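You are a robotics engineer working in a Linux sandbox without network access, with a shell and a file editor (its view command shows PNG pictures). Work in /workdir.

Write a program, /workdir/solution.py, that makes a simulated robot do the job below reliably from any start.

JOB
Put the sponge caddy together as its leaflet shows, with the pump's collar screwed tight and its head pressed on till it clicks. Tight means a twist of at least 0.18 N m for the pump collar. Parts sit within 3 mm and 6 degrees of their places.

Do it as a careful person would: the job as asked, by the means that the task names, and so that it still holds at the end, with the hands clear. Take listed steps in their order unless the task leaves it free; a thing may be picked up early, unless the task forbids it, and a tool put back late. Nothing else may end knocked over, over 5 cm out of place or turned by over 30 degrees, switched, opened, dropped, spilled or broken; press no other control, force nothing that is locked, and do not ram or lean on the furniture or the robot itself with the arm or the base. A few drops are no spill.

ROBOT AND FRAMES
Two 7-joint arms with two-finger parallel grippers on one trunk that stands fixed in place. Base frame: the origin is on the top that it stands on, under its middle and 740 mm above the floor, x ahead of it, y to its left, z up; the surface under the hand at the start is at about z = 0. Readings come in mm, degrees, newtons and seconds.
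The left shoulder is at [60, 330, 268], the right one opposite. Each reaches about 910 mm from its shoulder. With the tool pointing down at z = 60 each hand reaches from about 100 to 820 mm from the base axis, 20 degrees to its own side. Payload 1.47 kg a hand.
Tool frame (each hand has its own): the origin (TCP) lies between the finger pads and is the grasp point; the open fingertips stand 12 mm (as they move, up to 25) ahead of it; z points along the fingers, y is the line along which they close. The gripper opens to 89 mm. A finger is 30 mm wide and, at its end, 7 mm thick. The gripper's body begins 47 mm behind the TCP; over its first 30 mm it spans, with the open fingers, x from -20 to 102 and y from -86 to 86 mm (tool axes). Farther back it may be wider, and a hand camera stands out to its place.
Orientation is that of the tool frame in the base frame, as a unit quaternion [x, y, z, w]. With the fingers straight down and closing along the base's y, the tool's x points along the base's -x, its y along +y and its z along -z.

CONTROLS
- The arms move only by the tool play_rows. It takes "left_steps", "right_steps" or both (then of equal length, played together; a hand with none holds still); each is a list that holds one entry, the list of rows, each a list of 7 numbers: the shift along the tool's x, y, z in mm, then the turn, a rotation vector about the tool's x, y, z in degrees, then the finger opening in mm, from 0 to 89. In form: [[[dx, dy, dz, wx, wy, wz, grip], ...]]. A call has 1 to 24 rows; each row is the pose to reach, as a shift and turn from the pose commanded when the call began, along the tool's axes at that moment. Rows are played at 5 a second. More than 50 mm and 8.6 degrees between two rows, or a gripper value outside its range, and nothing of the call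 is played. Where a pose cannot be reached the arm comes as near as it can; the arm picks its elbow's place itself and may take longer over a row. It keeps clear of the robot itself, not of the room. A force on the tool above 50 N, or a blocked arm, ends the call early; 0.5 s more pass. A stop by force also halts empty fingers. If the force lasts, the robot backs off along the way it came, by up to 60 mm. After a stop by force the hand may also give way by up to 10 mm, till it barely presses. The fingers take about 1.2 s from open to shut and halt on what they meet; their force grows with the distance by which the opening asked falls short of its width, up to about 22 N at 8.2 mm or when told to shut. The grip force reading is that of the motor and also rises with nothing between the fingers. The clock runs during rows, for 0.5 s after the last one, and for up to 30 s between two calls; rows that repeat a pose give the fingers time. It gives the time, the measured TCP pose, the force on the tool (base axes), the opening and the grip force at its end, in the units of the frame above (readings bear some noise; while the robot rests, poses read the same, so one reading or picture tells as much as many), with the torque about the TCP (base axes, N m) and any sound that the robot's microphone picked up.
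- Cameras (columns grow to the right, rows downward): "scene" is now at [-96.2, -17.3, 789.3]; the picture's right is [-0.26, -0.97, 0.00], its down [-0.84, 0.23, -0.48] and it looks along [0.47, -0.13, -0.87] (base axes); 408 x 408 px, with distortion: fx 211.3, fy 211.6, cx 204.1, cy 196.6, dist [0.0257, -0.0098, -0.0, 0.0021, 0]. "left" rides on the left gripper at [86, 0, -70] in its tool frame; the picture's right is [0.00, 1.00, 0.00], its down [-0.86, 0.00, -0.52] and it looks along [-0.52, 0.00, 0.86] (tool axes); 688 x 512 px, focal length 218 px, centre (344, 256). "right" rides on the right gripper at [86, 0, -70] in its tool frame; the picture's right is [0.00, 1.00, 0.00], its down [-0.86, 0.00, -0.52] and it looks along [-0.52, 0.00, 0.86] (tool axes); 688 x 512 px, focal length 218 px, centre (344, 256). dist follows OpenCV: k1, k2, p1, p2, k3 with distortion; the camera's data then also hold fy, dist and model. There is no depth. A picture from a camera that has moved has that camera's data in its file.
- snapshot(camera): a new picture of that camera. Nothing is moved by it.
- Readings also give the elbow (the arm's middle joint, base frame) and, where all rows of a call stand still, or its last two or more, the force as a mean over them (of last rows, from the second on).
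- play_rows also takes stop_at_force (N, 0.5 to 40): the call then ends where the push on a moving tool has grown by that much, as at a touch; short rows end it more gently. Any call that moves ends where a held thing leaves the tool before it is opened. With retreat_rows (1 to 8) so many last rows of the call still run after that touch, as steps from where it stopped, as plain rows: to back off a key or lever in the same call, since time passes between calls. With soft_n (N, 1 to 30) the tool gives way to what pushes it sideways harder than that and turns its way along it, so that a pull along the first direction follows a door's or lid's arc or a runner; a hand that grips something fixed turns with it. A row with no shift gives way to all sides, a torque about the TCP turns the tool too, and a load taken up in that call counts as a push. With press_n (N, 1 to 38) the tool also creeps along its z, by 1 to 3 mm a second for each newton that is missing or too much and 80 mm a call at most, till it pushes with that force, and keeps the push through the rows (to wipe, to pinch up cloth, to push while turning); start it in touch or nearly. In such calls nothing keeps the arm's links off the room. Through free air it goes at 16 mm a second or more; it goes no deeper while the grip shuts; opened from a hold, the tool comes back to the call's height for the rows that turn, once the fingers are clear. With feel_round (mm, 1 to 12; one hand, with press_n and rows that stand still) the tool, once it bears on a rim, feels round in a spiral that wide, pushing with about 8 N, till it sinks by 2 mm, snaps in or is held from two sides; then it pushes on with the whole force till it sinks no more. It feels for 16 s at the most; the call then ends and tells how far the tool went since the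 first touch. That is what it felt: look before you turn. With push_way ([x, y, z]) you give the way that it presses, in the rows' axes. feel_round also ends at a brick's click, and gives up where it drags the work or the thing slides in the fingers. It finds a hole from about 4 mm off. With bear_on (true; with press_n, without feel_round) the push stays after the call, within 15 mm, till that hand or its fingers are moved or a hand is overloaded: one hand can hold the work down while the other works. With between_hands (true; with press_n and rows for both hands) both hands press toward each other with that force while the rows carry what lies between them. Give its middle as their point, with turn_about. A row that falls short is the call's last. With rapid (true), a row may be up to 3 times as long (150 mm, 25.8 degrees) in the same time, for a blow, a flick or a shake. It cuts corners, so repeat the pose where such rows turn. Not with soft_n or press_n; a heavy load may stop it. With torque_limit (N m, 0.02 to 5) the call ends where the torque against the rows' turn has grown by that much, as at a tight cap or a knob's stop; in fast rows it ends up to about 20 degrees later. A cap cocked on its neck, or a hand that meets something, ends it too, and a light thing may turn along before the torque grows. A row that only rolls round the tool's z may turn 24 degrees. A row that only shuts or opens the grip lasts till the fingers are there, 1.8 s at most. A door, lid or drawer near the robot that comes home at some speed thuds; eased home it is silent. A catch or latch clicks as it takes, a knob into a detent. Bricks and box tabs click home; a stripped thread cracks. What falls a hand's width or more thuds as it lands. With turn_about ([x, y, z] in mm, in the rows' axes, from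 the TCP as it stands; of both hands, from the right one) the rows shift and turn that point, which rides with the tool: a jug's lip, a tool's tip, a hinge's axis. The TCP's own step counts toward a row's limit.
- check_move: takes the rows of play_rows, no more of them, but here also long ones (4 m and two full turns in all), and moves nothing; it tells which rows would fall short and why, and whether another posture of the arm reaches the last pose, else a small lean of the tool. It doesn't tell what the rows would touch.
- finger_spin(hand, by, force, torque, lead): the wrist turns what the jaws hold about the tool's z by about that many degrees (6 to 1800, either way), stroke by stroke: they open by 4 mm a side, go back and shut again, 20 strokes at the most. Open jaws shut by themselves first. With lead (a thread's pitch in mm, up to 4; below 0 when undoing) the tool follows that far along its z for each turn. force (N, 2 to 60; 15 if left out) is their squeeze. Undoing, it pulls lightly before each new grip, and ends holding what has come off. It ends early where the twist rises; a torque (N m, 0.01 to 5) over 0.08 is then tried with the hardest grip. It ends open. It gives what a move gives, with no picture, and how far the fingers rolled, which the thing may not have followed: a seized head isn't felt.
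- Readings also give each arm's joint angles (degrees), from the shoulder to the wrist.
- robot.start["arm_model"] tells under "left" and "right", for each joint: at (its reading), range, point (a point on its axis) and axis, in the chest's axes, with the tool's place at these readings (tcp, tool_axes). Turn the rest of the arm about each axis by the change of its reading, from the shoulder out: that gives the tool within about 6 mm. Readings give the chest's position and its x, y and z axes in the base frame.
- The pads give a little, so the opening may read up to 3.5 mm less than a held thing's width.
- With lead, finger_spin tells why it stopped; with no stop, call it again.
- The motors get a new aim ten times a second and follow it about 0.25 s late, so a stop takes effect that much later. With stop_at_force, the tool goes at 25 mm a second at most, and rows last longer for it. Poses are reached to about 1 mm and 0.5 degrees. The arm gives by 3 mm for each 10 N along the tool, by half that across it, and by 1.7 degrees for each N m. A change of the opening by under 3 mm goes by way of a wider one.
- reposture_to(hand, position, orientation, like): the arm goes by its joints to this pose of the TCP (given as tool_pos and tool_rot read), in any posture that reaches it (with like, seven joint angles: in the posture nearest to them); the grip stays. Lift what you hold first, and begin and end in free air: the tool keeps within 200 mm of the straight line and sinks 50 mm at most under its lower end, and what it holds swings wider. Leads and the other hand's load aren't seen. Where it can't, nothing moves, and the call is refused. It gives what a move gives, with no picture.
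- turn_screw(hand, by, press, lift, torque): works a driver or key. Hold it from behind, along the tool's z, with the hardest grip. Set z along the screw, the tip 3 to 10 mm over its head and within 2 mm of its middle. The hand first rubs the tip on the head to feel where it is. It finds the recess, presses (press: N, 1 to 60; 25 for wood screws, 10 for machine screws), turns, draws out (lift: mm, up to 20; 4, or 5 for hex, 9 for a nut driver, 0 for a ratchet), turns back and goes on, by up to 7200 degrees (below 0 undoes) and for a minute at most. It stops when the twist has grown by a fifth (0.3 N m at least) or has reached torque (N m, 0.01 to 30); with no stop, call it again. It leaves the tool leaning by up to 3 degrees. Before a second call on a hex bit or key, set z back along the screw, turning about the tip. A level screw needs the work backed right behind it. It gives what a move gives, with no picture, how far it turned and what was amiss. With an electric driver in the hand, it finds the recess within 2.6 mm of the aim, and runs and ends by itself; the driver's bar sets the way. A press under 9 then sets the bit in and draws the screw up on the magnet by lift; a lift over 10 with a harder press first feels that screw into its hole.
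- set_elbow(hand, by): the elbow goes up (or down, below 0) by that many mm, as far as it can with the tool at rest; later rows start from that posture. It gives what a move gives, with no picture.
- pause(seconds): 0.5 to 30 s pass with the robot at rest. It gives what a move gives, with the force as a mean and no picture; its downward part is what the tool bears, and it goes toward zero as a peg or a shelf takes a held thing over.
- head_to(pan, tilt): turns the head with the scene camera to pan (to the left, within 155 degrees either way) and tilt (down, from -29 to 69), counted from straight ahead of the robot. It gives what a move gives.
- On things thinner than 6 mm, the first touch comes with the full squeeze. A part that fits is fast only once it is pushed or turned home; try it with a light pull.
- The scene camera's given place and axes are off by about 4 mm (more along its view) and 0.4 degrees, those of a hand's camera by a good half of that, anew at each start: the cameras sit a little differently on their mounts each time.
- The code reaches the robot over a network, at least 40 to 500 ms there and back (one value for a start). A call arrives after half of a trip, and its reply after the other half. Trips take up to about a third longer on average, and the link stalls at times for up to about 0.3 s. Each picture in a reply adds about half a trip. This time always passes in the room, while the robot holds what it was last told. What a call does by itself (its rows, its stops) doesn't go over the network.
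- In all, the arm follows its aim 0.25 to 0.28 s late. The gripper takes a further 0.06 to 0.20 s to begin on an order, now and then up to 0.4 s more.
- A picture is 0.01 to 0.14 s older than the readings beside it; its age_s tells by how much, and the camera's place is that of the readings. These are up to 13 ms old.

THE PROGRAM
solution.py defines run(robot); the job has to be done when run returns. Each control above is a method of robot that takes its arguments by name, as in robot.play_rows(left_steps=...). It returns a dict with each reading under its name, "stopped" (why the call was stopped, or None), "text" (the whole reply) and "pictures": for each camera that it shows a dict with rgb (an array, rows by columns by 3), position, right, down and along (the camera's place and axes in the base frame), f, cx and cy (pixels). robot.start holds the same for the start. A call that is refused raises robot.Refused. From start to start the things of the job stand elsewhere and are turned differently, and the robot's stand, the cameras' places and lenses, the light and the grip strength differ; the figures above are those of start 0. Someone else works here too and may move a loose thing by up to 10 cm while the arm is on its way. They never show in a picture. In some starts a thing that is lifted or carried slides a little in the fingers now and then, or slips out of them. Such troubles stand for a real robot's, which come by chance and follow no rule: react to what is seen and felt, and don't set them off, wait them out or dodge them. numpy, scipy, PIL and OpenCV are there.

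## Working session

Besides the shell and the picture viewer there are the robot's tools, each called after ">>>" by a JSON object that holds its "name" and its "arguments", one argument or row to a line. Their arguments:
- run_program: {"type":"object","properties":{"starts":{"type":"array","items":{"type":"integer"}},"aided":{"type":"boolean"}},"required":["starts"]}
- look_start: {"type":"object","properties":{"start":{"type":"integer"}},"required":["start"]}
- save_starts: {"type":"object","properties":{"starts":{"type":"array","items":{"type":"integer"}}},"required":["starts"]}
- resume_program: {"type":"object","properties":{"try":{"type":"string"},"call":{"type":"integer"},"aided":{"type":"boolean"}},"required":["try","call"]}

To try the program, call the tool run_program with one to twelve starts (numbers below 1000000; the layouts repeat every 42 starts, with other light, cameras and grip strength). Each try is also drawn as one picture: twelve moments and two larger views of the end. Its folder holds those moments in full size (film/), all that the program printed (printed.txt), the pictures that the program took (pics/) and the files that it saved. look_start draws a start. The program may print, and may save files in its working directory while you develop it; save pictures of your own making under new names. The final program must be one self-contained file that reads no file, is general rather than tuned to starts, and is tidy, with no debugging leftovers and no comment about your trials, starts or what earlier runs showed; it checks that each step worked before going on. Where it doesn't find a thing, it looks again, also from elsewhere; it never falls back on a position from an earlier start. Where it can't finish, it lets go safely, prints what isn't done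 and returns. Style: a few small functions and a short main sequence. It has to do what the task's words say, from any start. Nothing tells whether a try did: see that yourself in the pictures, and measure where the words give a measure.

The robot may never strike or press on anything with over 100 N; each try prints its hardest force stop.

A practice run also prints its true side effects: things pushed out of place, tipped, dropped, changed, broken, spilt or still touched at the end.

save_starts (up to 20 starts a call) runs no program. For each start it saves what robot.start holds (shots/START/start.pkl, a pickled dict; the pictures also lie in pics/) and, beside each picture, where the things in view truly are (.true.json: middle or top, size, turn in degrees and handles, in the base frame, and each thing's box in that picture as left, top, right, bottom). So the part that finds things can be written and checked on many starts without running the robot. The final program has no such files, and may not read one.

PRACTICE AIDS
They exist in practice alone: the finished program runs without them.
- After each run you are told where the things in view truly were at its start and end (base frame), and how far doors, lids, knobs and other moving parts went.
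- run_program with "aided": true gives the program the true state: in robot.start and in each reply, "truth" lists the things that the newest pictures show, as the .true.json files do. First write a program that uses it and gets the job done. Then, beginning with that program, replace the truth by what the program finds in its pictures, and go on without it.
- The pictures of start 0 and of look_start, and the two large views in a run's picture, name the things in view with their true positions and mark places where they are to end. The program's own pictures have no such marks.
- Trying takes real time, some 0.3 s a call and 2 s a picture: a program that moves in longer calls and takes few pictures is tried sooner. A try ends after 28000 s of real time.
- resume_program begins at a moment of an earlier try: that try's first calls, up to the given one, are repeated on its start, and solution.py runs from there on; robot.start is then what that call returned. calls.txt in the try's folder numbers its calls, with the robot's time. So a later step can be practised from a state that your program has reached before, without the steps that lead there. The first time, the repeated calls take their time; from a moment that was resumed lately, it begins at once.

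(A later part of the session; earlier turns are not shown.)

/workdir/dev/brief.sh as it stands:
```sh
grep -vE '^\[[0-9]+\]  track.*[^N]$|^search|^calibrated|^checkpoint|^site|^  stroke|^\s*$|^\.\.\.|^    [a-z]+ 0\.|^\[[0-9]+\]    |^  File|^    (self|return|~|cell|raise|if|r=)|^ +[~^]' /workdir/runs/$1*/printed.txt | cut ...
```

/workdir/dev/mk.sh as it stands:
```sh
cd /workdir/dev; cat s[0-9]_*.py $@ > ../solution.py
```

>>> {"name": "resume_program", "arguments": {
  "try": "040_start123",
  "call": 321
}}

```text
start 123: the program ran to its end; ended at 630 s after 15 calls; force stops 0; side effects: none; picture: runs/041_start123/film.png
truly, at the start (base frame, mm): caddy base middle [414.0, -185.0, 27.0], turned -93.0 degrees; drip pan middle [200.0, -404.0, 11.0], turned 67.0 degrees; drain grid middle [440.0, -466.0, 16.0], turned -12.0 degrees; sponge divider middle [509.0, -371.0, 30.0], turned -74.0 degrees; soap flask middle [440.0, 43.0, 56.0], turned 97.0 degrees; pump unit middle [522.0, 60.0, 76.0], turned -81.0 degrees; brush pot middle [254.0, -193.0, 24.0], turned -113.0 degrees; knob brush middle [192.0, -79.0, 40.0], turned -168.0 degrees; rail bow middle [532.0, -195.0, 75.0], turned -90.0 degrees; pump collar middle [303.0, -17.0, 10.0], turned 93.0 degrees; pump head middle [319.0, -254.0, 11.0], turned 89.0 degrees; turned pump stand middle [522.0, 60.0, 50.0], turned -81.0 degrees; long drilled block middle [533.0, -195.0, 17.0], turned -90.0 degrees; slotted block middle [509.0, -371.0, 11.0], turned -74.0 degrees; scrap tray middle [305.0, 200.0, 11.0], turned 0.0 degrees; leaflet middle [679.0, -195.0, 133.0], turned -90.0 degrees
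truly, at the end (base frame, mm): caddy base middle [414.0, -186.0, 27.0], turned -94.0 degrees; drip pan middle [391.0, -184.0, 19.0], turned -94.0 degrees; drain grid middle [414.0, -185.0, 42.0], turned 87.0 degrees; sponge divider middle [412.0, -208.0, 55.0], turned -94.0 degrees; soap flask middle [418.0, -104.0, 64.0], turned 79.0 degrees; pump unit middle [417.0, -104.0, 96.0], turned -99.0 degrees; brush pot middle [349.0, 4.0, 24.0], turned -79.0 degrees; knob brush middle [192.0, -79.0, 40.0], turned -168.0 degrees; rail bow middle [532.0, -195.0, 75.0], turned -90.0 degrees; pump collar middle [418.0, -104.0, 116.0], turned 54.0 degrees; pump head middle [417.0, -118.0, 160.0], turned -92.0 degrees
[0]  track base worth 0.67 [0.6] score 0.70 [ 0.1  0.2 -0. ] [ 0. -0. -0.] 
[1]  track head worth 1.00 [0.45] score 0.40 [-0.3  0.2 -0. ] [-0.  -0.   0.1] 
[2]  track head worth 1.00 [0.55] score 0.58 [-0.   0.1 -0. ] [-0. -0.  0.] 
checkpoint 10 call 1
spout -6.2
[3]  track base worth 0.67 [0.59] score 0.67 [ 0.1 -0.2 -0. ] [ 0. -0. -0.] 
[4]  track head worth 1.00 [0.55] score 0.57 [-0.3  0.1 -0. ] [-0.   0.  -0.4] 
[5]  track head worth 1.00 [0.58] score 0.59 [-0.1  0.  -0. ] [-0.   0.  -0.5] 
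[6]  track base worth 0.67 [0.6] score 0.70 [-0.  -0.1 -0. ] [ 0. -0. -0.] 
[7]  track head worth 1.00 [0.46] score 0.46 [-0.4  0.4 -0. ] [-0.  -0.  -0.4] 
[8]  track head worth 1.00 [0.54] score 0.55 [ 0.2  0.2 -0. ] [0.  0.  0.3] 
spout -2.3



............................................................................................................................................................................................................................................................................................................................................................................................................................................................................................................................................................................................................................................................................................................................................................................................................................................................................................................................................................................................................................................................................................................................................................................................................................................................................................................................................................................................................................................................................................................................................................
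```

```bash
cd /workdir/dev; bash mk.sh rec.py
```

```text
(no output)
```

>>> {"name": "run_program", "arguments": {
  "starts": [125,126,127,128]
}}

```text
start 125: the program ran to its end; ended at 819 s after 395 calls; force stops 0; side effects: none; picture: runs/042_start125/film.png
truly, at the start (base frame, mm): caddy base middle [357.0, -190.0, 27.0], turned 125.0 degrees; drip pan middle [193.0, -409.0, 11.0], turned -174.0 degrees; drain grid middle [529.0, -472.0, 16.0], turned -95.0 degrees; sponge divider middle [398.0, -383.0, 30.0], turned -90.0 degrees; soap flask middle [608.0, 116.0, 56.0], turned 166.0 degrees; pump unit middle [523.0, 17.0, 76.0], turned -115.0 degrees; brush pot middle [183.0, 86.0, 24.0], turned -95.0 degrees; knob brush middle [172.0, -25.0, 40.0], turned 155.0 degrees; rail bow middle [521.0, -224.0, 75.0], turned -92.0 degrees; pump collar middle [371.0, 95.0, 10.0], turned 57.0 degrees; pump head middle [188.0, -195.0, 11.0], turned -2.0 degrees; turned pump stand middle [523.0, 17.0, 50.0], turned -115.0 degrees; slotted block middle [398.0, -383.0, 11.0], turned -90.0 degrees; leaflet middle [682.0, -194.0, 133.0], turned -90.0 degrees; long drilled block middle [521.0, -224.0, 17.0], turned -92.0 degrees; scrap tray middle [305.0, 200.0, 11.0], turned 0.0 degrees
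truly, at the end (base frame, mm): caddy base middle [286.0, -153.0, 27.0], turned 139.0 degrees; drip pan middle [301.0, -136.0, 19.0], turned 139.0 degrees; drain grid middle [288.0, -152.0, 42.0], turned -41.0 degrees; sponge divider middle [271.0, -138.0, 55.0], turned -41.0 degrees; soap flask middle [348.0, -205.0, 64.0], turned 94.0 degrees; pump unit middle [347.0, -205.0, 96.0], turned -131.0 degrees; brush pot middle [226.0, -100.0, 32.0], turned -51.0 degrees; knob brush middle [227.0, -102.0, 52.0], turned 156.0 degrees; rail bow middle [260.0, -184.0, 79.0], turned -41.0 degrees; pump collar middle [348.0, -205.0, 116.0], turned 35.0 degrees; pump head middle [337.0, -197.0, 160.0], turned 139.0 degrees
 track pot worth 0.53 [0.4] score 0.47 [ 0.4 -0.8 -0. ] [ 0.  0. -0.] 
[118]  track brush worth 0.45 [0.47 0.31 0.32] score 0.53 [-0.5  0.1 -0.3] [ 0.  -0.4 -0. ] 
===== fit the rail
checkpoint 13 call 372
plan rail  right grip 0.0 cost 1.1 (29, [10, 29, 0, 89, 6, 90, 100], 0) (30, [41, -10, 0, 140, -4, 80, 83], 0)
[119]  track rail worth 0.77 [0.59] score 0.55 [-0.  -0.2  0. ] [-0.1  0.  -0.1] 
gripped rail 13.5 [-0.4 -0.5  0.4]
[120]  track base worth 0.53 [0.69] score 0.55 [0.6 0.9 0. ] [-0.   0.  -0.1] 
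[121]  track rail worth 0.66 [0.59] score 0.44 [ 0.  -0.  -0.2] [-0.  -0.2 -0. ] 
[122]  track base worth 0.50 [0.68] score 0.65 [ 0.1 -0.3 -0. ] [-0.  0. -0.] 
[123]  track rail worth 0.66 [0.61] score 0.49 [-0.1  0.1 -0. ] [-0.1  0.2 -0. ] 
insert rail [-0.7  0.4  0.3] [ 1.5 -1.  -0.3] True 
[124]  track base worth 0.48 [0.74] score 0.74 [ 0.2  0.3 -0. ] [-0. -0.  0.] 
[125]  track rail worth 0.72 [0.61] score 0.56 [ 0.2  0.1 -0.2] [-0.5  0.  -0.1] 
The caddy is put together.



............................................................................................................................................................................................................................................................................................................................................................................................................................................................................................................................................................................................................................................................................................................................................................................................................................................................................................................................................................................................................................................................................................................................................................................................................................................................................................................................................................................................................................................................................................................................................................

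start 126: the program ran to its end; ended at 769 s after 413 calls; force stops 0; side effects: none; picture: runs/042_start126/film.png
truly, at the start (base frame, mm): caddy base middle [260.0, -127.0, 27.0], turned 177.0 degrees; drip pan middle [181.0, -336.0, 11.0], turned -89.0 degrees; drain grid middle [330.0, -340.0, 16.0], turned -88.0 degrees; sponge divider middle [434.0, -392.0, 30.0], turned -78.0 degrees; soap flask middle [325.0, -230.0, 56.0], turned -167.0 degrees; pump unit middle [404.0, 27.0, 76.0], turned -92.0 degrees; brush pot middle [178.0, -18.0, 24.0], turned -110.0 degrees; knob brush middle [307.0, 54.0, 40.0], turned 92.0 degrees; rail bow middle [424.0, -152.0, 75.0], turned -91.0 degrees; pump collar middle [334.0, 179.0, 10.0], turned -82.0 degrees; pump head middle [235.0, 75.0, 11.0], turned 117.0 degrees; turned pump stand middle [404.0, 27.0, 50.0], turned -92.0 degrees; leaflet middle [577.0, -133.0, 133.0], turned -91.0 degrees; long drilled block middle [425.0, -152.0, 17.0], turned -91.0 degrees; slotted block middle [434.0, -392.0, 11.0], turned -78.0 degrees
truly, at the end (base frame, mm): caddy base middle [260.0, -128.0, 27.0], turned 177.0 degrees; drip pan middle [261.0, -105.0, 19.0], turned 177.0 degrees; drain grid middle [260.0, -127.0, 42.0], turned 177.0 degrees; sponge divider middle [238.0, -125.0, 55.0], turned 177.0 degrees; soap flask middle [341.0, -130.0, 64.0], turned 121.0 degrees; pump unit middle [341.0, -131.0, 96.0], turned -119.0 degrees; brush pot middle [178.0, -123.0, 32.0], turned 117.0 degrees; knob brush middle [177.0, -123.0, 52.0], turned 60.0 degrees; rail bow middle [258.0, -167.0, 79.0], turned -3.0 degrees; pump collar middle [341.0, -130.0, 116.0], turned -154.0 degrees; pump head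 middle [328.0, -130.0, 160.0], turned 178.0 degrees
track pot worth 0.53 [0.4] score 0.32 [-0.1 -0.3  0. ] [ 0.  0. -0.] UNSEEN
[112]  track brush worth 0.44 [0.5  0.41 0.28] score 0.62 [ 0.3  0.2 -0.3] [-0.2  0.2 -0. ] 
===== fit the rail
checkpoint 13 call 390
plan rail  right grip 0.0 cost 1.2 (29, [20, 15, 0, 110, 10, 82, 107], 0) (30, [54, -14, 0, 145, -16, 76, 65], 0)
[113]  track rail worth 0.77 [0.56 0.44] score 0.52 [-0. -0. -0.] [-0.1 -0.1  0.1] 
gripped rail 14.1 [-0.2  0.1 -0.1]
[114]  track base worth 0.56 [0.66] score 0.51 [-0.3  1.   0. ] [-0.  -0.   0.1] 
[115]  track rail worth 0.69 [0.64] score 0.42 [ 0.1  0.  -0.6] [0.3 0.3 0. ] 
[116]  track base worth 0.48 [0.66] score 0.60 [0.2 0.1 0. ] [-0. -0.  0.] 
[117]  track rail worth 0.69 [0.65] score 0.44 [ 0.1 -0.2  0. ] [ 0.1 -0.2 -0. ] 
insert rail [0.7 0.3 0.3] [0.3 0.6 0.5] True 
[118]  track base worth 0.47 [0.66] score 0.75 [-0.2 -0.   0. ] [ 0. -0. -0.] 
[119]  track rail worth 0.72 [0.6] score 0.58 [-0.6 -0.1 -0.1] [-0.1 -0.  -0.1] 
The caddy is put together.



....................................................................................................................................................................................................................................................................................................................................................................................................................................................................................................................................................................................................................................................................................................................................................................................................................................................................................................................................................................................................................................................................................................................................................................................................................................................................................................................................................................................................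........................................................................................................................................................

start 127: the program ran to its end; ended at 668 s after 385 calls; force stops 0; side effects: none; picture: runs/042_start127/film.png
truly, at the start (base frame, mm): caddy base middle [398.0, -156.0, 27.0], turned -92.0 degrees; drip pan middle [240.0, -409.0, 11.0], turned 179.0 degrees; drain grid middle [371.0, -348.0, 16.0], turned -98.0 degrees; sponge divider middle [512.0, -401.0, 30.0], turned -83.0 degrees; soap flask middle [477.0, 131.0, 56.0], turned -85.0 degrees; pump unit middle [520.0, -31.0, 76.0], turned -90.0 degrees; brush pot middle [337.0, 86.0, 24.0], turned 43.0 degrees; knob brush middle [288.0, -92.0, 40.0], turned -150.0 degrees; rail bow middle [519.0, -213.0, 75.0], turned -82.0 degrees; pump collar middle [177.0, -269.0, 10.0], turned -82.0 degrees; pump head middle [290.0, -214.0, 11.0], turned -156.0 degrees; long drilled block middle [520.0, -213.0, 17.0], turned -82.0 degrees; slotted block middle [512.0, -401.0, 11.0], turned -83.0 degrees; turned pump stand middle [520.0, -31.0, 50.0], turned -90.0 degrees; scrap tray middle [305.0, 200.0, 11.0], turned 0.0 degrees; leaflet middle [684.0, -173.0, 133.0], turned -89.0 degrees
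truly, at the end (base frame, mm): caddy base middle [399.0, -156.0, 27.0], turned -92.0 degrees; drip pan middle [376.0, -154.0, 19.0], turned -92.0 degrees; drain grid middle [398.0, -156.0, 42.0], turned 88.0 degrees; sponge divider middle [397.0, -177.0, 55.0], turned 88.0 degrees; soap flask middle [400.0, -75.0, 64.0], turned -82.0 degrees; brush pot middle [395.0, -237.0, 32.0], turned 14.0 degrees; knob brush middle [395.0, -237.0, 52.0], turned -158.0 degrees; rail bow middle [438.0, -156.0, 79.0], turned -92.0 degrees; pump collar middle [400.0, -75.0, 116.0], turned -103.0 degrees; pump head middle [400.0, -88.0, 160.0], turned -92.0 degrees
0.] 
[112]  track pot worth 0.55 [0.52] score 0.48 [ 0.1 -0.1 -0. ] [ 0. -0.  0.] 
[113]  track brush worth 0.53 [0.64] score 0.53 [-0.1  0.5 -0.2] [ 0.1 -0.1 -0. ] 
===== fit the rail
checkpoint 13 call 362
plan rail  right grip 0.0 cost 1.1 (29, [13, 30, 0, 87, 2, 91, 94], 0) (30, [19, 18, 0, 106, 10, 85, 107], 0)
[114]  track rail worth 0.77 [0.62] score 0.58 [ 0.1 -0.  -0. ] [-0.   0.1  0.1] 
gripped rail 13.5 [ 0.2 -0.6 -0.6]
[115]  track base worth 0.58 [0.6] score 0.61 [ 0.5 -0.8 -0. ] [-0. -0. -0.] 
[116]  track rail worth 0.67 [0.62] score 0.42 [ 0.1 -0.2 -0.1] [-0. -0.  0.] 
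[117]  track base worth 0.47 [0.62] score 0.62 [ 0.  -0.6 -0. ] [-0. -0. -0.] 
[118]  track rail worth 0.67 [0.67] score 0.45 [ 0.  -0.2  0.1] [ 0.   0.  -0.1] 
insert rail [-0.1  0.6  0.1] [-0.3 -1.5 -0.2] True 
[119]  track base worth 0.64 [0.67] score 0.72 [ 0.1  0.1 -0. ] [-0.  -0.  -0.1] 
[120]  track rail worth 0.78 [0.65] score 0.50 [ 0.3  0.1 -0. ] [-0.3  0.1 -0. ] 
The caddy is put together.



............................................................................................................................................................................................................................................................................................................................................................................................................................................................................................................................................................................................................................................................................................................................................................................................................................................................................................................................................................................................................................................................................................................................................................................................................................................................................................................................................................................................................................................................................................................................................................

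start 128: the program ran to its end; ended at 681 s after 400 calls; force stops 0; side effects: none; picture: runs/042_start128/film.png
truly, at the start (base frame, mm): caddy base middle [422.0, -379.0, 27.0], turned -90.0 degrees; drip pan middle [164.0, -459.0, 11.0], turned -73.0 degrees; drain grid middle [374.0, -601.0, 16.0], turned 125.0 degrees; sponge divider middle [488.0, -586.0, 30.0], turned -78.0 degrees; soap flask middle [206.0, -324.0, 56.0], turned -59.0 degrees; pump unit middle [535.0, -206.0, 76.0], turned -101.0 degrees; brush pot middle [493.0, -65.0, 24.0], turned -86.0 degrees; knob brush middle [294.0, -378.0, 40.0], turned -42.0 degrees; rail bow middle [524.0, -410.0, 75.0], turned -90.0 degrees; pump collar middle [411.0, -73.0, 10.0], turned -92.0 degrees; pump head middle [241.0, -236.0, 11.0], turned -108.0 degrees; scrap tray middle [305.0, 0.0, 11.0], turned 0.0 degrees; turned pump stand middle [535.0, -206.0, 50.0], turned -101.0 degrees
truly, at the end (base frame, mm): caddy base middle [373.0, -169.0, 27.0], turned -20.0 degrees; drip pan middle [366.0, -192.0, 19.0], turned -20.0 degrees; drain grid middle [374.0, -170.0, 42.0], turned 160.0 degrees; sponge divider middle [394.0, -178.0, 55.0], turned 160.0 degrees; soap flask middle [297.0, -143.0, 64.0], turned -20.0 degrees; pump unit middle [297.0, -143.0, 96.0], turned -76.0 degrees; brush pot middle [450.0, -198.0, 32.0], turned -87.0 degrees; knob brush middle [451.0, -198.0, 52.0], turned -10.0 degrees; rail bow middle [386.0, -134.0, 79.0], turned -20.0 degrees; pump collar middle [297.0, -143.0, 116.0], turned -94.0 degrees; pump head middle [310.0, -147.0, 160.0], turned -20.0 degrees
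[0.66] score 0.60 [-0.  -0.1 -0. ] [ 0. -0. -0.] 
[118]  track rail worth 0.67 [0.36 0.32 0.29] score 0.36 [-0.3  0.3 -0.4] [-0.  -0.3 -0. ] UNSEEN
[119]  track base worth 0.48 [0.66] score 0.71 [0.1 0.  0. ] [ 0. -0.  0.] 
[120]  track rail worth 0.67 [0.35 0.36 0.31] score 0.42 [-0.9  0.2 -1. ] [ 0.4 -1.8  0.2] 
[121]  track base worth 0.47 [0.67] score 0.70 [0.2 0.  0. ] [ 0. -0. -0.] 
[122]  track rail worth 0.69 [0.52 0.38 0.37] score 0.43 [-0.5 -0.   0.2] [-0.1  0.5 -0.1] 
insert rail [-1.3  0.4 25.2] [-0.1  0.9 -0.3] True 
[123]  track base worth 0.50 [0.65] score 0.67 [-0.   0.1  0. ] [ 0. -0. -0.] 
[124]  track rail worth 0.67 [0.62] score 0.44 [-0.7 -0.2 -0.1] [-0.   0.3  0.1] 
insert rail [ 0.9 -0.2 25.8] [-0.2 -0.3  0.2] True 
insert rail [-0.3 -0.7  0.5] [-0.4 -0.1  0. ] True 
[125]  track base worth 0.66 [0.64] score 0.74 [-0.  -0.2  0. ] [-0. -0. -0.] 
[126]  track rail worth 0.78 [0.32 0.45 0.39] score 0.55 [0.6 4.5 1.2] [ 0.3 -0.1 -0.2] 
The caddy is put together.



.........................................................................................................................................................................................................................................................................................................................................................................................................................................................................................................................................................................................................................................................................................................................................................................................................................................................................................................................................................................................................................................................................................................................................................................................................................................................................................................................................................................................................................................................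...................................................................................................
```

```bash
cd /workdir/runs; for d in 02[89]_* 03*_* 04*_*; do l=$(grep -B1 "caddy is put" $d/printed.txt | head -1); [ -n "$l" ] && echo $d $l; done; for s in 125 126 127 128; do bash ../dev/brief.sh 042_start$s; done; grep -l 'hardest press' 042_*/trace.txt; grep -n "^RAIL\|^BASE" -A7 ../dev/s1_shapes.py
```

```text
032_start104 [123] track rail worth 0.64 [0.5 0.41 0.37] score 0.50 [ 0. 0.2 -0.2] [-0.2 -0.1 0. ]
032_start106 [119] track rail worth 0.80 [0.5 0.39 0.34] score 0.56 [ 0.2 0.2 -0.2] [-0.4 -0. 0.3]
036_start108 [113] track rail worth 0.77 [0.64] score 0.46 [-0. -0.2 0.4] [0.3 0. 0.1]
036_start109 [113] track rail worth 0.80 [0.3 0.49 0.31] score 0.58 [0.5 0.8 0.5] [ 2.8 -0.3 -0.1]
036_start110 <run_path>.Failed: the rail was not found
036_start111 [133] track rail worth 0.77 [0.48 0.32 0.32] score 0.53 [-0.1 0.2 -0.4] [-0.2 -0. 0.1]
038_start115 [74] track flask worth 0.81 [0.62] score 0.63 [-0.2 -1.1 -0.2] [-0.3 0.2 -0. ]
038_start116 [58] track flask worth 0.83 [0.52 0.41 0.37] score 0.65 [-0. 0.2 -0.1] [-0.1 0.5 0. ]
039_start118 [120] track rail worth 0.77 [0.41 0.5 0.43] score 0.55 [ 0.3 -0.7 0.2] [-1.3 0. 0.1]
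039_start119 [121] track rail worth 0.78 [0.24 0.45 0.33] score 0.61 [ 0.5 0.9 -0.1] [ 2.5 -0.2 -0.1]
039_start120 [123] track rail worth 0.77 [0.28 0.37 0.28] score 0.51 [-1.3 1.9 -1.7] [-1.3 0.6 -0.4]
040_start121 [115] track rail worth 0.77 [0.33 0.38 0.26] score 0.47 [0.4 0.7 1.4] [ 3.5 -0.8 -0.3]
040_start122 [174] track rail worth 2.55 [0.29 0.45 0.44] score 0.52 [ 0.1 -0.4 0.1] [ 2.5 -0.1 -0.1]
040_start123 [127] track rail worth 0.77 [0.63] score 0.58 [-0.2 0.2 -0. ] [-0.4 0. 0. ]
040_start124 [125] track rail worth 0.72 [0.3 0.41 0.33] score 0.50 [ 0.2 0.2 -0.3] [ 1.6 -0.1 0.1]
042_start125 [125] track rail worth 0.72 [0.61] score 0.56 [ 0.2 0.1 -0.2] [-0.5 0. -0.1]
042_start126 [119] track rail worth 0.72 [0.6] score 0.58 [-0.6 -0.1 -0.1] [-0.1 -0. -0.1]
042_start127 [120] track rail worth 0.78 [0.65] score 0.50 [ 0.3 0.1 -0. ] [-0.3 0.1 -0. ]
042_start128 [126] track rail worth 0.78 [0.32 0.45 0.39] score 0.55 [0.6 4.5 1.2] [ 0.3 -0.1 -0.2]
[0]search flask 0.54 [[0.0, 0.0, 1.0], [610.2, 116.7, 0.0]]
[1]search pot 0.63 [[0.0, 0.0, 1.0], [182.3, 88.3, 0.1]]
[2]search rail block 0.65 [[0.0, 0.0, 1.0], [517.8, -223.5, 0.2]]
[3]search pump stand 0.58 [[0.0, 0.0, 1.0], [524.5, 15.5, 0.0]]
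[4]search base 0.62 [[0.0, 0.0, 1.0], [357.5, -190.3, -0.1]]
[5]search divider 0.6 [[-0.0, 0.0, 1.0], [398.1, -381.7, 5.0]]
[6]search tray 0.62 [[-0.0, 0.0, 1.0], [305.6, 200.8, -0.0]]
[7]search brush 0.66 [[-0.0, -0.0, 1.0], [171.9, -24.6, -0.1]]
[8]search pan 0.65 [[-0.0, 0.0, 1.0], [192.0, -408.2, -0.1]]
[9]search grid 0.58 [[0.0, -0.0, 1.0], [527.2, -471.5, 0.0]]
[10]search collar 0.62 [[0.0, 0.0, 1.0], [370.3, 95.2, 0.0]]
[11]search head 0.59 [[0.0, 0.0, 1.0], [173.6, -194.2, -0.0]]
set aside head
plan head table left grip 2.5 cost 3.8 (15, [75, 23, 0, 126, 24, 20, 127], 0) (15, [55, 36, 0, 101, -22, 40, -93], 0)
gripped head 52.8 [ 0.6  0.  -1. ]
insert head [-0.2 -1.1 -0.2] [ 0.6 -0.4  0.3] True 
plan base table left grip 0.0 cost 0.3 (0, [56, 36, 0, 96, 0, 47, 1], 0) (0, [60, 24, 0, 117, 0, 39, 20], 0)
gripped base 13.9 [1.3 1.7 0.4]
insert base [ 0.1 -0.3  0.2] [-0.4 -0.6 -6.4] True 
===== fit the pan
plan pan table right grip 3.1 cost 4.9 (15, [-32, -17, 0, 171, -15, 38, -26], 0) (15, [37, 14, 0, 136, 22, 39, 48], 0)
gripped pan 4.0 [-0.5  0.7  0.3]
insert pan [0.2 0.2 0.3] [0.4 0.6 1.1] True 
plan pan  left grip 0.0 cost 1.3 (0, [40, 16, 0, 135, 0, 29, -80], 0) (0, [57, 24, 0, 120, 0, 36, -73], 0)
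gripped pan 13.9 [-1.3  0.5  0.4]
insert pan [ 0.1 -0.8 -0.4] [ 0.5  0.6 -0.4] True 
===== fit the grid
plan grid  right grip 0.0 cost 0.9 (0, [-17, 22, 0, 124, 0, 34, -12], 0) (0, [38, -15, 0, 165, 0, 30, -11], 0)
gripped grid 11.9 [0.1 0.  0.6]
insert grid [0.9 0.2 0.1] [0.5 0.3 0.9] True 
===== fit the divider
plan divider  right grip 0.6 cost 1.4 (2, [-8, -6, 0, 155, -4, 31, -5], 0) (0, [43, -22, 0, 164, 0, 38, -7], 0)
gripped divider 4.0 [ 0.2 -0.4  0. ]
insert divider [-0.   0.1  0.1] [0.3 0.2 0.2] True 
===== fit the flask
plan flask  left grip 0.5 cost 1.4 (15, [22, 25, 0, 114, -13, 28, 36], 0) (15, [61, 27, 0, 110, 6, 28, -14], 0)
gripped flask 52.1 [-0.6  0.7  0.3]
insert flask [ 0.4 -0.1 -0. ] [-1.   0.8  0.8] True 
===== fit the pump
plan pump  left grip 0.0 cost 0.3 (1, [34, 22, 0, 104, -1, 53, -3], 0) (0, [62, 30, 0, 88, 0, 61, 6], 0)
gripped pump 15.5 [ 0.1 -0.3 -0.2]
insert pump [-0.5 -0.1 -2.6] [-0.2  0.4  2.2] False 
===== fit the collar
plan collar  left grip 0.0 cost 0.4 (0, [37, 9, 0, 146, 0, 25, -6], 0) (0, [62, 31, 0, 89, 0, 60, 6], 0)
gripped collar 35.3 [0.4 0.5 0.6]
insert collar [-0.1  0.2 -0.1] [-1.   0.5  0.8] True 
===== tighten the collar
screw left [ 52.  27.   0. 118. 101.  39.  43.] [ 23. -23.   0. 156.  -0.  48. 124.] 0
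[83]  track collar worth 0.75 [0.25] score 0.24 [-0.  -0.2 -0. ] [ 0. -0. -0.] UNSEEN
[85]  track pump worth 0.23 [0.14] score 0.31 [-0.1  0.   0. ] [-0. -0.  0.] UNSEEN
===== fit the head
plan head  right grip 1.6 cost 3.6 (30, [37, 19, 0, 131, -45, 45, -45], 0) (30, [43, -32, 0, 158, -37, 57, -75], 0)
gripped head 26.8 [-0.5  0.3  0.4]
insert head [ 1.2  0.7 11. ] [ 0.2 -0.2  1.1] True 
felt [0.2 0.5 5. ] [ 0.3 -0.7  1.1]  stopped in r
insert head [0.1 0.4 4.8] [ 0.   0.2 -0.7] True 
click [2.7 2.6 0.4] [-0.1 -0.6  1.4] snap
===== aim the spout
spout -0.0
===== fit the pot
plan pot  right grip 0.0 cost 0.7 (0, [74, 11, 0, 136, 0, 33, -6], 0) (0, [55, -16, 0, 166, 0, 30, -69], 0)
gripped pot 51.2 [0.4 0.  0.1]
insert pot [-0.6  1.2 26.1] [ 0.6 -0.8  0.2] True 
felt [ 0.4 -0.6 -0.8] [0.  0.9 0.1]  stopped in r
insert pot [ 0.4  0.5 -0.8] [ 0.7 -0.2 -0.5] True 
===== fit the brush
plan brush  left grip 0.0 cost 0.7 (0, [73, -2, 0, 149, 0, 34, 0], 0) (0, [69, 10, 0, 130, 0, 39, -2], 0)
gripped brush 31.8 [ 0.1 -0.3  0.9]
insert brush [ 0.2 -1.2 -2.2] [ 0.6 -0.1 -0.4] True 
===== fit the rail
plan rail  right grip 0.0 cost 1.1 (29, [10, 29, 0, 89, 6, 90, 100], 0) (30, [41, -10, 0, 140, -4, 80, 83], 0)
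gripped rail 13.5 [-0.4 -0.5  0.4]
insert rail [-0.7  0.4  0.3] [ 1.5 -1.  -0.3] True 
The caddy is put together.
[0]search flask 0.63 [[0.0, -0.0, 1.0], [325.6, -231.6, -0.1]]
[1]search pot 0.54 [[0.0, -0.0, 1.0], [178.4, -17.2, 0.1]]
[2]search rail block 0.63 [[0.0, 0.0, 1.0], [427.1, -153.3, 0.1]]
[3]search pump stand 0.59 [[0.0, 0.0, 1.0], [404.0, 26.4, 0.4]]
[4]search base 0.56 [[-0.0, -0.0, 1.0], [260.4, -126.5, 0.0]]
[5]search divider 0.6 [[-0.0, -0.0, 1.0], [436.3, -391.9, 5.0]]
[6]search tray 0.63 [[0.0, 0.0, 1.0], [204.8, 249.9, -0.1]]
[7]search brush 0.6 [[0.0, 0.0, 1.0], [306.4, 54.7, 0.0]]
[8]search pan 0.57 [[0.0, -0.0, 1.0], [184.0, -334.8, 0.0]]
[9]search grid 0.57 [[0.0, 0.0, 1.0], [329.1, -339.1, 0.0]]
[10]search collar 0.59 [[0.0, -0.0, 1.0], [334.2, 180.8, 0.0]]
[11]search head 0.42 [[-0.0, -0.0, 1.0], [242.1, 64.7, -0.1]]
===== fit the pan
plan pan table left grip 3.1 cost 5.1 (15, [45, 50, 35, 91, -37, 35, 6], 0) (15, [71, 60, 0, 58, 15, 68, -116], 0)
gripped pan 3.9 [-0.8  0.1 -0.4]
insert pan [ 0.2 -0.2 -0.1] [1.1 0.  0.6] True 
plan pan  left grip 0.6 cost 6.3 (0, [75, 34, 0, 105, 0, 42, -15], 0) (0, [62, 13, 0, 136, 0, 31, -30], 278528)
set aside brush
plan brush table left grip 0.0 cost 0.4 (0, [48, -2, 0, 149, 0, 34, 3], 0) (0, [32, 2, 0, 144, 0, 34, 2], 0)
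gripped brush 31.1 [-0.2  0.6  0.3]
insert brush [-0.6  0.3 -0.1] [-0.4  0.2  1.1] True 
plan pan  left grip 0.6 cost 3.8 (0, [75, 34, 0, 105, 0, 42, -15], 0) (0, [62, 13, 0, 136, 0, 31, -30], 262144)
set aside head
plan head table left grip 0.0 cost 1.0 (0, [56, -1, 0, 159, 0, 22, -7], 0) (0, [76, -9, 0, 168, 0, 21, 76], 0)
gripped head 0.0 [ 0.5 -0.7  1. ]
the fingers did not get hold of the head; trying again
plan pan  left grip 0.0 cost 3.9 (0, [75, 34, 0, 105, 0, 41, -15], 0) (0, [62, 14, 0, 136, 0, 30, -30], 262144)
set aside head
plan head table right grip 0.0 cost 1.3 (0, [65, 15, 0, 137, 0, 28, 128], 0) (0, [77, 17, 0, 133, 0, 30, 107], 0)
[21]  track head worth 1.00 [0.06 0.06 0.07] score 0.16 [-25.4   0.6  -0.2] [ 0.1 -0.  25.3] UNSEEN
the head is no longer where it was; trying again
plan pan  left grip 0.0 cost 1.9 (0, [75, 34, 0, 105, 0, 41, -15], 0) (0, [62, 14, 0, 136, 0, 30, -30], 0)
gripped pan 14.0 [ 0.1 -0.2 -0.4]
insert pan [ 0.1 -0.8 -0.6] [ 0.8  0.9 -0.7] True 
===== fit the grid
plan grid  left grip 1.1 cost 2.2 (15, [72, 63, 0, 53, -17, 61, 82], 0) (15, [66, 14, 0, 135, 21, 19, -46], 0)
gripped grid 12.0 [ 1.2  0.  -0.4]
insert grid [-0.1 -0.6  0.1] [-0.4 -0.1 -0.2] True 
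===== fit the divider
plan divider  right grip 1.1 cost 2.6 (15, [-8, -5, 0, 160, 18, 11, 143], 0) (15, [55, -14, 0, 155, -10, 52, -25], 0)
gripped divider 4.0 [0.5 0.1 1.5]
insert divider [0.6 0.2 3.5] [-0.1  0.3  0.7] True 
===== fit the flask
plan flask  left grip 0.0 cost 0.7 (0, [65, 38, 0, 88, 0, 54, -3], 0) (0, [59, 23, 0, 111, 0, 46, -79], 0)
gripped flask 51.6 [-0.5 -0.2  0.2]
insert flask [ 0.1 -0.5 -0.1] [-0.6 -0.1  0.1] True 
===== fit the pump
plan pump  left grip 0.0 cost 0.3 (1, [42, 5, 0, 128, -1, 46, -1], 0) (0, [59, 18, 0, 108, 0, 55, -4], 0)
gripped pump 16.1 [0.3 0.3 0.7]
[56]  track pump worth 0.72 [0.43 0.39 0.38] score 0.28 [ 0.2  0.3 -0. ] [-0.4 -0.1 -0. ] UNSEEN
[59]  track pump worth 0.72 [0.43 0.38 0.34] score 0.30 [0.3 0.3 0.2] [-0.2 -0.1 -0. ] UNSEEN
insert pump [ 0.2 -0.8  0.6] [ 0.9 -0.5 -0.3] True 
===== fit the collar
plan collar  left grip 0.0 cost 0.5 (0, [29, -3, 0, 161, 0, 22, 25], 0) (0, [59, 19, 0, 108, 0, 53, -4], 0)
gripped collar 35.5 [-0.8  0.   0.3]
insert collar [0.3 0.3 5.1] [-0.8  0.4  0.2] True 
===== tighten the collar
screw left [ 24.  34.  35. 147.   5. -51. 157.] [  0. -20.  35. 150.  15.  48.  86.] 0
===== fit the head
plan head  left grip 0.0 cost 0.7 (0, [43, -5, 0, 164, 0, 21, -30], 0) (0, [59, 16, 0, 105, 0, 59, 56], 0)
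gripped head 26.7 [0.  1.1 0.7]
insert head [ 0.4 -0.3  2.9] [ 0.4  0.4 -1.5] True 
click [ 0.6 -2.1 -1.9] [-1.7  2.3 12.2] snap
===== aim the spout
spout 1.1
===== fit the pot
plan pot  left grip 0.0 cost 0.6 (0, [71, 1, 0, 150, 0, 29, 6], 0) (0, [75, 15, 0, 129, 0, 36, -122], 0)
gripped pot 51.9 [-0.7 -1.2  0.7]
insert pot [-0.2 -0.2 -1.1] [0.5 0.1 0.9] True 
===== fit the brush
plan brush  left grip 0.0 cost 0.4 (0, [32, 1, 0, 144, 0, 34, 1], 0) (0, [75, 12, 0, 128, 0, 40, -2], 0)
gripped brush 31.2 [-0.2  0.  -0.6]
insert brush [-0.1 -0.1 -0.7] [0.2 0.8 1.1] True 
[111]  track pot worth 0.53 [0.4] score 0.32 [-0.1 -0.3  0. ] [ 0.  0. -0.] UNSEEN
===== fit the rail
plan rail  right grip 0.0 cost 1.2 (29, [20, 15, 0, 110, 10, 82, 107], 0) (30, [54, -14, 0, 145, -16, 76, 65], 0)
gripped rail 14.1 [-0.2  0.1 -0.1]
insert rail [0.7 0.3 0.3] [0.3 0.6 0.5] True 
The caddy is put together.
[0]search flask 0.65 [[-0.0, -0.0, 1.0], [475.2, 131.5, 0.4]]
[1]search pot 0.59 [[-0.0, -0.0, 1.0], [335.9, 86.2, 0.2]]
[2]search rail block 0.66 [[0.0, 0.0, 1.0], [519.0, -212.4, 0.1]]
[3]search pump stand 0.56 [[-0.0, 0.0, 1.0], [519.8, -28.9, -0.0]]
[4]search base 0.57 [[-0.0, -0.0, 1.0], [396.8, -155.4, -0.0]]
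[5]search divider 0.62 [[-0.0, 0.0, 1.0], [512.8, -400.1, 5.0]]
[6]search tray 0.64 [[-0.0, 0.0, 1.0], [307.4, 200.2, -0.0]]
[7]search brush 0.66 [[-0.0, -0.0, 1.0], [288.1, -91.1, 0.0]]
[8]search pan 0.62 [[0.0, -0.0, 1.0], [242.2, -408.3, 0.0]]
[9]search grid 0.64 [[0.0, 0.0, 1.0], [371.7, -346.9, -0.0]]
[10]search collar 0.73 [[0.0, -0.0, 1.0], [177.0, -268.5, 0.0]]
[11]search head 0.62 [[-0.0, -0.0, 1.0], [303.1, -207.8, 0.0]]
===== fit the pan
plan pan  left grip 0.0 cost 5.2 (0, [62, 71, 35, 44, -35, 72, -5], 0) (0, [61, 31, 0, 109, 0, 40, 60], 16384)
set aside brush
plan brush table left grip 0.0 cost 0.3 (0, [62, 15, 0, 126, 0, 39, -4], 0) (0, [48, 4, 0, 141, 0, 35, 3], 0)
gripped brush 31.5 [ 0.4  0.3 -0.2]
insert brush [0.4 0.7 6.8] [-0.4 -0.4 -0.7] True 
insert brush [ 0.5 -0.1  3.3] [0.2 0.4 0.8] True 
plan pan  left grip 0.0 cost 2.7 (0, [62, 71, 35, 44, -35, 72, -5], 0) (0, [61, 31, 0, 109, 0, 40, 60], 0)
gripped pan 14.0 [ 0.6 -0.2  0.6]
insert pan [ 0.9  1.2 -0.1] [-0.6 -0.3 -0.2] True 
===== fit the grid
plan grid  right grip 0.0 cost 1.2 (0, [-3, -4, 0, 161, 0, 23, 5], 0) (0, [27, 2, 0, 147, 0, 31, -151], 0)
gripped grid 12.2 [ 0.9 -0.2  0.7]
insert grid [-0.  -0.2  0.7] [-0.3  0.4  0.3] True 
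===== fit the divider
plan divider  right grip 0.6 cost 1.4 (1, [-8, 13, 0, 131, -2, 36, -13], 0) (0, [24, -5, 0, 148, 0, 37, -154], 0)
gripped divider 4.0 [ 0.3 -0.2  0.3]
the divider slipped out of the fingers; trying again
plan divider  right grip 0.6 cost 1.9 (7, [-6, 12, 0, 133, -12, 34, -3], 0) (0, [24, -5, 0, 148, 0, 37, -154], 0)
gripped divider 3.7 [-0.5  0.7 -0.4]
insert divider [0.4 0.4 0.1] [ 0.1 -0.4  0.8] True 
===== fit the flask
plan flask  right grip 0.0 cost 0.3 (0, [48, 38, 0, 87, 0, 54, 6], 0) (0, [37, 4, 0, 137, 0, 39, -6], 0)
gripped flask 51.5 [-0.6  1.1  0.3]
insert flask [ 0.8 -0.3  2.5] [-3.  -0.1 -1. ] True 
===== fit the pump
plan pump  right grip 0.0 cost 0.3 (1, [33, 20, 0, 107, -1, 52, 1], 0) (0, [37, -3, 0, 133, 0, 49, -6], 0)
gripped pump 15.7 [ 0.1 -0.5  0.6]
insert pump [ 1.  -0.1 -0.1] [-0.4 -0.5  0. ] True 
===== fit the collar
plan collar  right grip 1.6 cost 2.5 (30, [41, -13, 0, 170, -10, 53, -8], 0) (30, [38, 23, 0, 100, -3, 87, -4], 0)
gripped collar 35.6 [0.4 0.4 0.1]
insert collar [-0.6  0.3  0.1] [-0.1 -0.5  1.3] True 
===== tighten the collar
screw right [ 59.   8.   0. 146. -85.  53. -32.] [ 50.  17.   0. 111.  -0.  52.  33.] 0
===== fit the head
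plan head  left grip 0.0 cost 0.7 (0, [66, 38, 0, 98, 0, 44, -90], 0) (0, [50, 14, 0, 108, 0, 58, -42], 0)
plan head  left grip 0.0 cost 0.5 (0, [66, 38, 0, 98, 0, 44, -95], 0) (0, [50, 14, 0, 108, 0, 58, -42], 0)
gripped head 26.9 [ 0.1  0.6 -0.3]
insert head [-0.  -0.9  6.7] [0.4 0.4 0.1] True 
click [ 1.6 -2.9  0.7] [-4.5  2.5 20.1] snap
===== aim the spout
spout -0.3
===== fit the pot
plan pot  left grip 0.0 cost 0.5 (0, [41, 1, 0, 150, 0, 29, -7], 0) (0, [59, 48, 0, 75, 0, 57, -17], 0)
gripped pot 50.4 [-0.5  0.6 -0.1]
insert pot [ 0.4 -0.2 24.6] [-0.5  0.7  0.2] True 
felt [-0.   0.2 -0.8] [0.3 0.3 0.8]  stopped in r
insert pot [ 0.1 -0.2 -0.8] [-0.8 -0.3  1.1] True 
===== fit the brush
plan brush  left grip 0.0 cost 0.4 (0, [48, 4, 0, 141, 0, 35, 18], 0) (0, [59, 46, 0, 74, 0, 60, -2], 0)
gripped brush 31.2 [-0.1  0.   0.7]
insert brush [-0.5  0.2 -0.2] [ 0.3  0.  -0.2] True 
===== fit the rail
plan rail  right grip 0.0 cost 1.1 (29, [13, 30, 0, 87, 2, 91, 94], 0) (30, [19, 18, 0, 106, 10, 85, 107], 0)
gripped rail 13.5 [ 0.2 -0.6 -0.6]
insert rail [-0.1  0.6  0.1] [-0.3 -1.5 -0.2] True 
The caddy is put together.
[0]search flask 0.65 [[0.0, 0.0, 1.0], [206.0, -325.4, -0.0]]
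[1]search pot 0.64 [[-0.0, -0.0, 1.0], [492.6, -65.3, 0.1]]
[2]search rail block 0.76 [[-0.0, 0.0, 1.0], [525.1, -409.8, -0.0]]
[3]search pump stand 0.66 [[0.0, -0.0, 1.0], [533.3, -205.5, -0.0]]
[4]search base 0.64 [[-0.0, -0.0, 1.0], [421.1, -378.9, 0.1]]
[5]search divider 0.62 [[-0.0, -0.0, 1.0], [488.6, -584.9, 5.0]]
[6]search tray 0.66 [[-0.0, -0.0, 1.0], [304.7, -1.6, -0.1]]
[7]search brush 0.66 [[-0.0, 0.0, 1.0], [293.2, -378.0, 0.1]]
[8]search pan 0.63 [[0.0, -0.0, 1.0], [164.7, -459.4, -0.0]]
[9]search grid 0.64 [[-0.0, 0.0, 1.0], [374.0, -600.5, 0.0]]
[10]search collar 0.62 [[0.0, 0.0, 1.0], [411.8, -72.2, -0.0]]
[11]search head 0.49 [[0.0, -0.0, 1.0], [244.6, -223.2, -0.0]]
set aside head
plan head table right grip 1.1 cost 2.6 (15, [37, -14, 0, 169, -14, 39, -24], 0) (15, [70, -7, 0, 161, -8, 40, -14], 0)
gripped head 26.8 [-0.4 -0.1 -0.3]
insert head [-0.3  0.2  0.1] [-0.3  0.6  0.4] True 
plan base table right grip 0.0 cost 1.0 (0, [-9, -7, 0, 159, 0, 28, -99], 0) (0, [21, -7, 0, 159, 0, 28, -139], 0)
gripped base 14.0 [ 0.9 -0.1 -0.7]
insert base [-0.5 -0.1  0.9] [-0.3  0.9 -6.8] True 
===== fit the pan
plan pan table right grip 0.0 cost 4.0 (0, [22, -31, -70, 170, 123, -35, -11], 0) (0, [-27, 6, 0, 149, 0, 25, 63], 0)
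gripped pan 14.0 [ 0.3 -0.6  0.1]
   refused [  8. -26. -51. 165. 103. -25.   0.] [-27.   1.   0. 149.  -0.  30.  63.] it found no way there; nothing moved
   refused [  8. -26. -51. 165. 103. -25.   0.] [-10. -12. -25. 157.  51.   3.  32.] it found no way there; nothing moved
   refused [  8. -26. -51. 165. 103. -25.   0.] [ -4. -16. -33. 159.  67.  -6.  22.] it found no way there; nothing moved
   refused [ -1. -20. -39. 162.  82. -13.  14.] [-14.  -9. -19. 155.  41.   9.  38.] it found no way there; nothing moved
insert pan [0.4 0.7 0. ] [-0.6 -0.2  0.3] True 
plan pan  right grip 0.6 cost 2.2 (0, [-27, 5, 0, 149, 0, 26, -117], 0) (0, [17, -8, 0, 163, 1, 25, -54], 0)
gripped pan 13.7 [ 0.2  0.8 -0.2]
insert pan [ 0.6  0.9 -0.3] [ 0.2 -0.7 -0.9] True 
===== fit the grid
plan grid  right grip 0.0 cost 0.7 (0, [-41, 11, 0, 141, 0, 28, -76], 0) (0, [27, -3, 0, 153, 1, 30, -44], 0)
gripped grid 12.0 [0.9 0.3 0.6]
insert grid [0.8 0.5 0.2] [ 0.7 -0.2  0.4] True 
===== fit the divider
plan divider  right grip 1.1 cost 2.1 (15, [-33, 15, 0, 133, 26, 23, 112], 0) (15, [30, 3, 0, 138, -12, 52, -32], 0)
gripped divider 4.0 [-0.4  0.2 -0.2]
insert divider [ 0.4  0.2 -0. ] [-0.7  0.2  0.3] True 
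===== fit the flask
plan flask  right grip 0.5 cost 1.8 (15, [2, -43, 0, 176, 0, 62, 1], 0) (15, [38, -7, 0, 148, 0, 54, -1], 0)
gripped flask 50.4 [0.8 0.5 0.1]
insert flask [-0.6 -0.4  0.3] [-0.7  0.1  0.8] True 
===== fit the pump
plan pump  right grip 0.0 cost 0.4 (1, [14, 10, 0, 121, 0, 48, 1], 0) (0, [38, -28, 0, 157, 0, 51, -2], 0)
gripped pump 16.1 [-0.4  0.5 -0.7]
insert pump [ 0.7 -0.6 -0.6] [-0.2  0.   1.3] True 
===== fit the collar
plan collar  right grip 0.0 cost 0.5 (0, [36, 15, 0, 136, 0, 29, -5], 0) (0, [38, -26, 0, 158, 0, 49, -2], 0)
gripped collar 35.5 [0.3 0.5 0.2]
insert collar [-0.  -0.3  0.3] [-1.2 -0.2  0. ] True 
===== tighten the collar
screw right [ 62. -21.   0. 173. -86.  43. -38.] [ 63.  17.   0. 111.  -0.  52.  59.] 0
===== fit the head
plan head  left grip 0.0 cost 0.7 (0, [77, 17, 0, 133, 0, 30, -13], 0) (0, [63, 14, 0, 108, 0, 59, 43], 0)
gripped head 26.8 [-0.9  0.3  0.4]
insert head [ 0.6 -0.3  4.8] [-0.2  0.7 -1.1] True 
click [ 1.1 -1.8 -0.1] [-0.6  3.5 16.4] snap
===== aim the spout
spout -1.0
===== fit the pot
plan pot  left grip 0.0 cost 0.3 (0, [42, 35, 0, 99, 0, 46, 7], 0) (0, [54, 48, 0, 75, 0, 58, 18], 0)
gripped pot 51.6 [ 0.  -0.7  0.3]
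insert pot [ 0.6 -0.6 25.6] [-0.3  0.6 -0.2] True 
felt [-0.1  0.5  0.4] [ 0.2 -0.1  0.4]  stopped in r
insert pot [ 0.1 -0.1  0.4] [ 0.4 -0.2  0.6] True 
===== fit the brush
plan brush  right grip 0.0 cost 1.3 (0, [-12, -31, 0, 174, 0, 37, -4], 0) (0, [19, 3, 0, 140, 1, 37, -7], 0)
gripped brush 31.8 [-0.6 -0.6  0.4]
insert brush [1.1 0.7 0.3] [ 0.  -0.7  0. ] True 
===== fit the rail
plan rail  right grip 0.0 cost 0.8 (29, [-8, 30, 0, 89, -4, 91, 83], 0) (30, [40, 10, 0, 117, -14, 80, 66], 0)
gripped rail 13.7 [ 0.5  0.6 -0.2]
[118]  track rail worth 0.67 [0.36 0.32 0.29] score 0.36 [-0.3  0.3 -0.4] [-0.  -0.3 -0. ] UNSEEN
insert rail [-1.3  0.4 25.2] [-0.1  0.9 -0.3] True 
insert rail [ 0.9 -0.2 25.8] [-0.2 -0.3  0.2] True 
insert rail [-0.3 -0.7  0.5] [-0.4 -0.1  0. ] True 
The caddy is put together.
233:BASE = Shape("cream", [
234-    Box((-113.6, 113.6), (-50.1, 51), (2.3, 7.6)),
235-    *[Box(x, (-50.1, 50.1), (7.6, 54)) for x in ((-48.9, -43.2), (43.2, 48.9))],
236-    *[Box(x, (-50.1, 36), (7.6, 26.5)) for x in ((-43.2, -39.1), (39.1, 43.2))],
237-    *[Box(x, y, (low, 54)) for x in ((-43.2, 19.3), (24.7, 43.2)) for y, low in (((36, 50.1), 7.6), ((-50.1, -36), 26.1))],
238-    Box((19.3, 24.7), (41.3, 50.1), (7.6, 54)), Box((19.3, 24.7), (-50.1, -41.3), (26.1, 54)),
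239-    Box((19.3, 24.7), (36, 41.3), (7.6, 30)), Box((19.3, 24.7), (-41.3, -36), (26.1, 30)),
240-    *[Turned([(26.9, 7.6), (31, 7.6), (31, 35.8), (28.5, 35.8), (26.9, 34.3)], pose((x, 0, 0))) for x in (-81.5, 81.5)],
--
265:RAIL = Shape("teal steel", [*[rod((x, 0, 0), (x, 0, 120), 4) for x in (-98, 98)],
266-                            *[rod((x * 98, 0, 120), (x * 83, 0, 135), 4) for x in (-1, 1)],
267-                            rod((-83, 0, 135), (83, 0, 135), 4), rod((-30, 0, 135), (30, 0, 135), 7)], 180,
268-             mark=(0, 0, 135), lies=[(0, 1, 0.02)])
269:RAIL_BLOCK = Shape("wood", [Box((-120, 120), (-30, 30), (0, 34))], 180)
270-DIVIDER_BLOCK = Shape("wood", [Box((-24, 24), (-30, 30), (0, 22))], 180)
271-PUMP_STAND = Shape("wood", [Turned([(0, 0), (30, 0), (30, 8), (19.5, 10), (19.5, 100), (9, 100), (9, 8), (0, 8)])], 0)
272-LEAFLET = Shape("white", [Box((-210, 210), (-2, 2), (0, 302))], lies=[(0, -0.49, 0.87)])
273-TRAY = Shape("red", [Box((-68, 68), (-50, 50), (0, 22))], 180)
274-
275-
276-def fingertip(opening):
```

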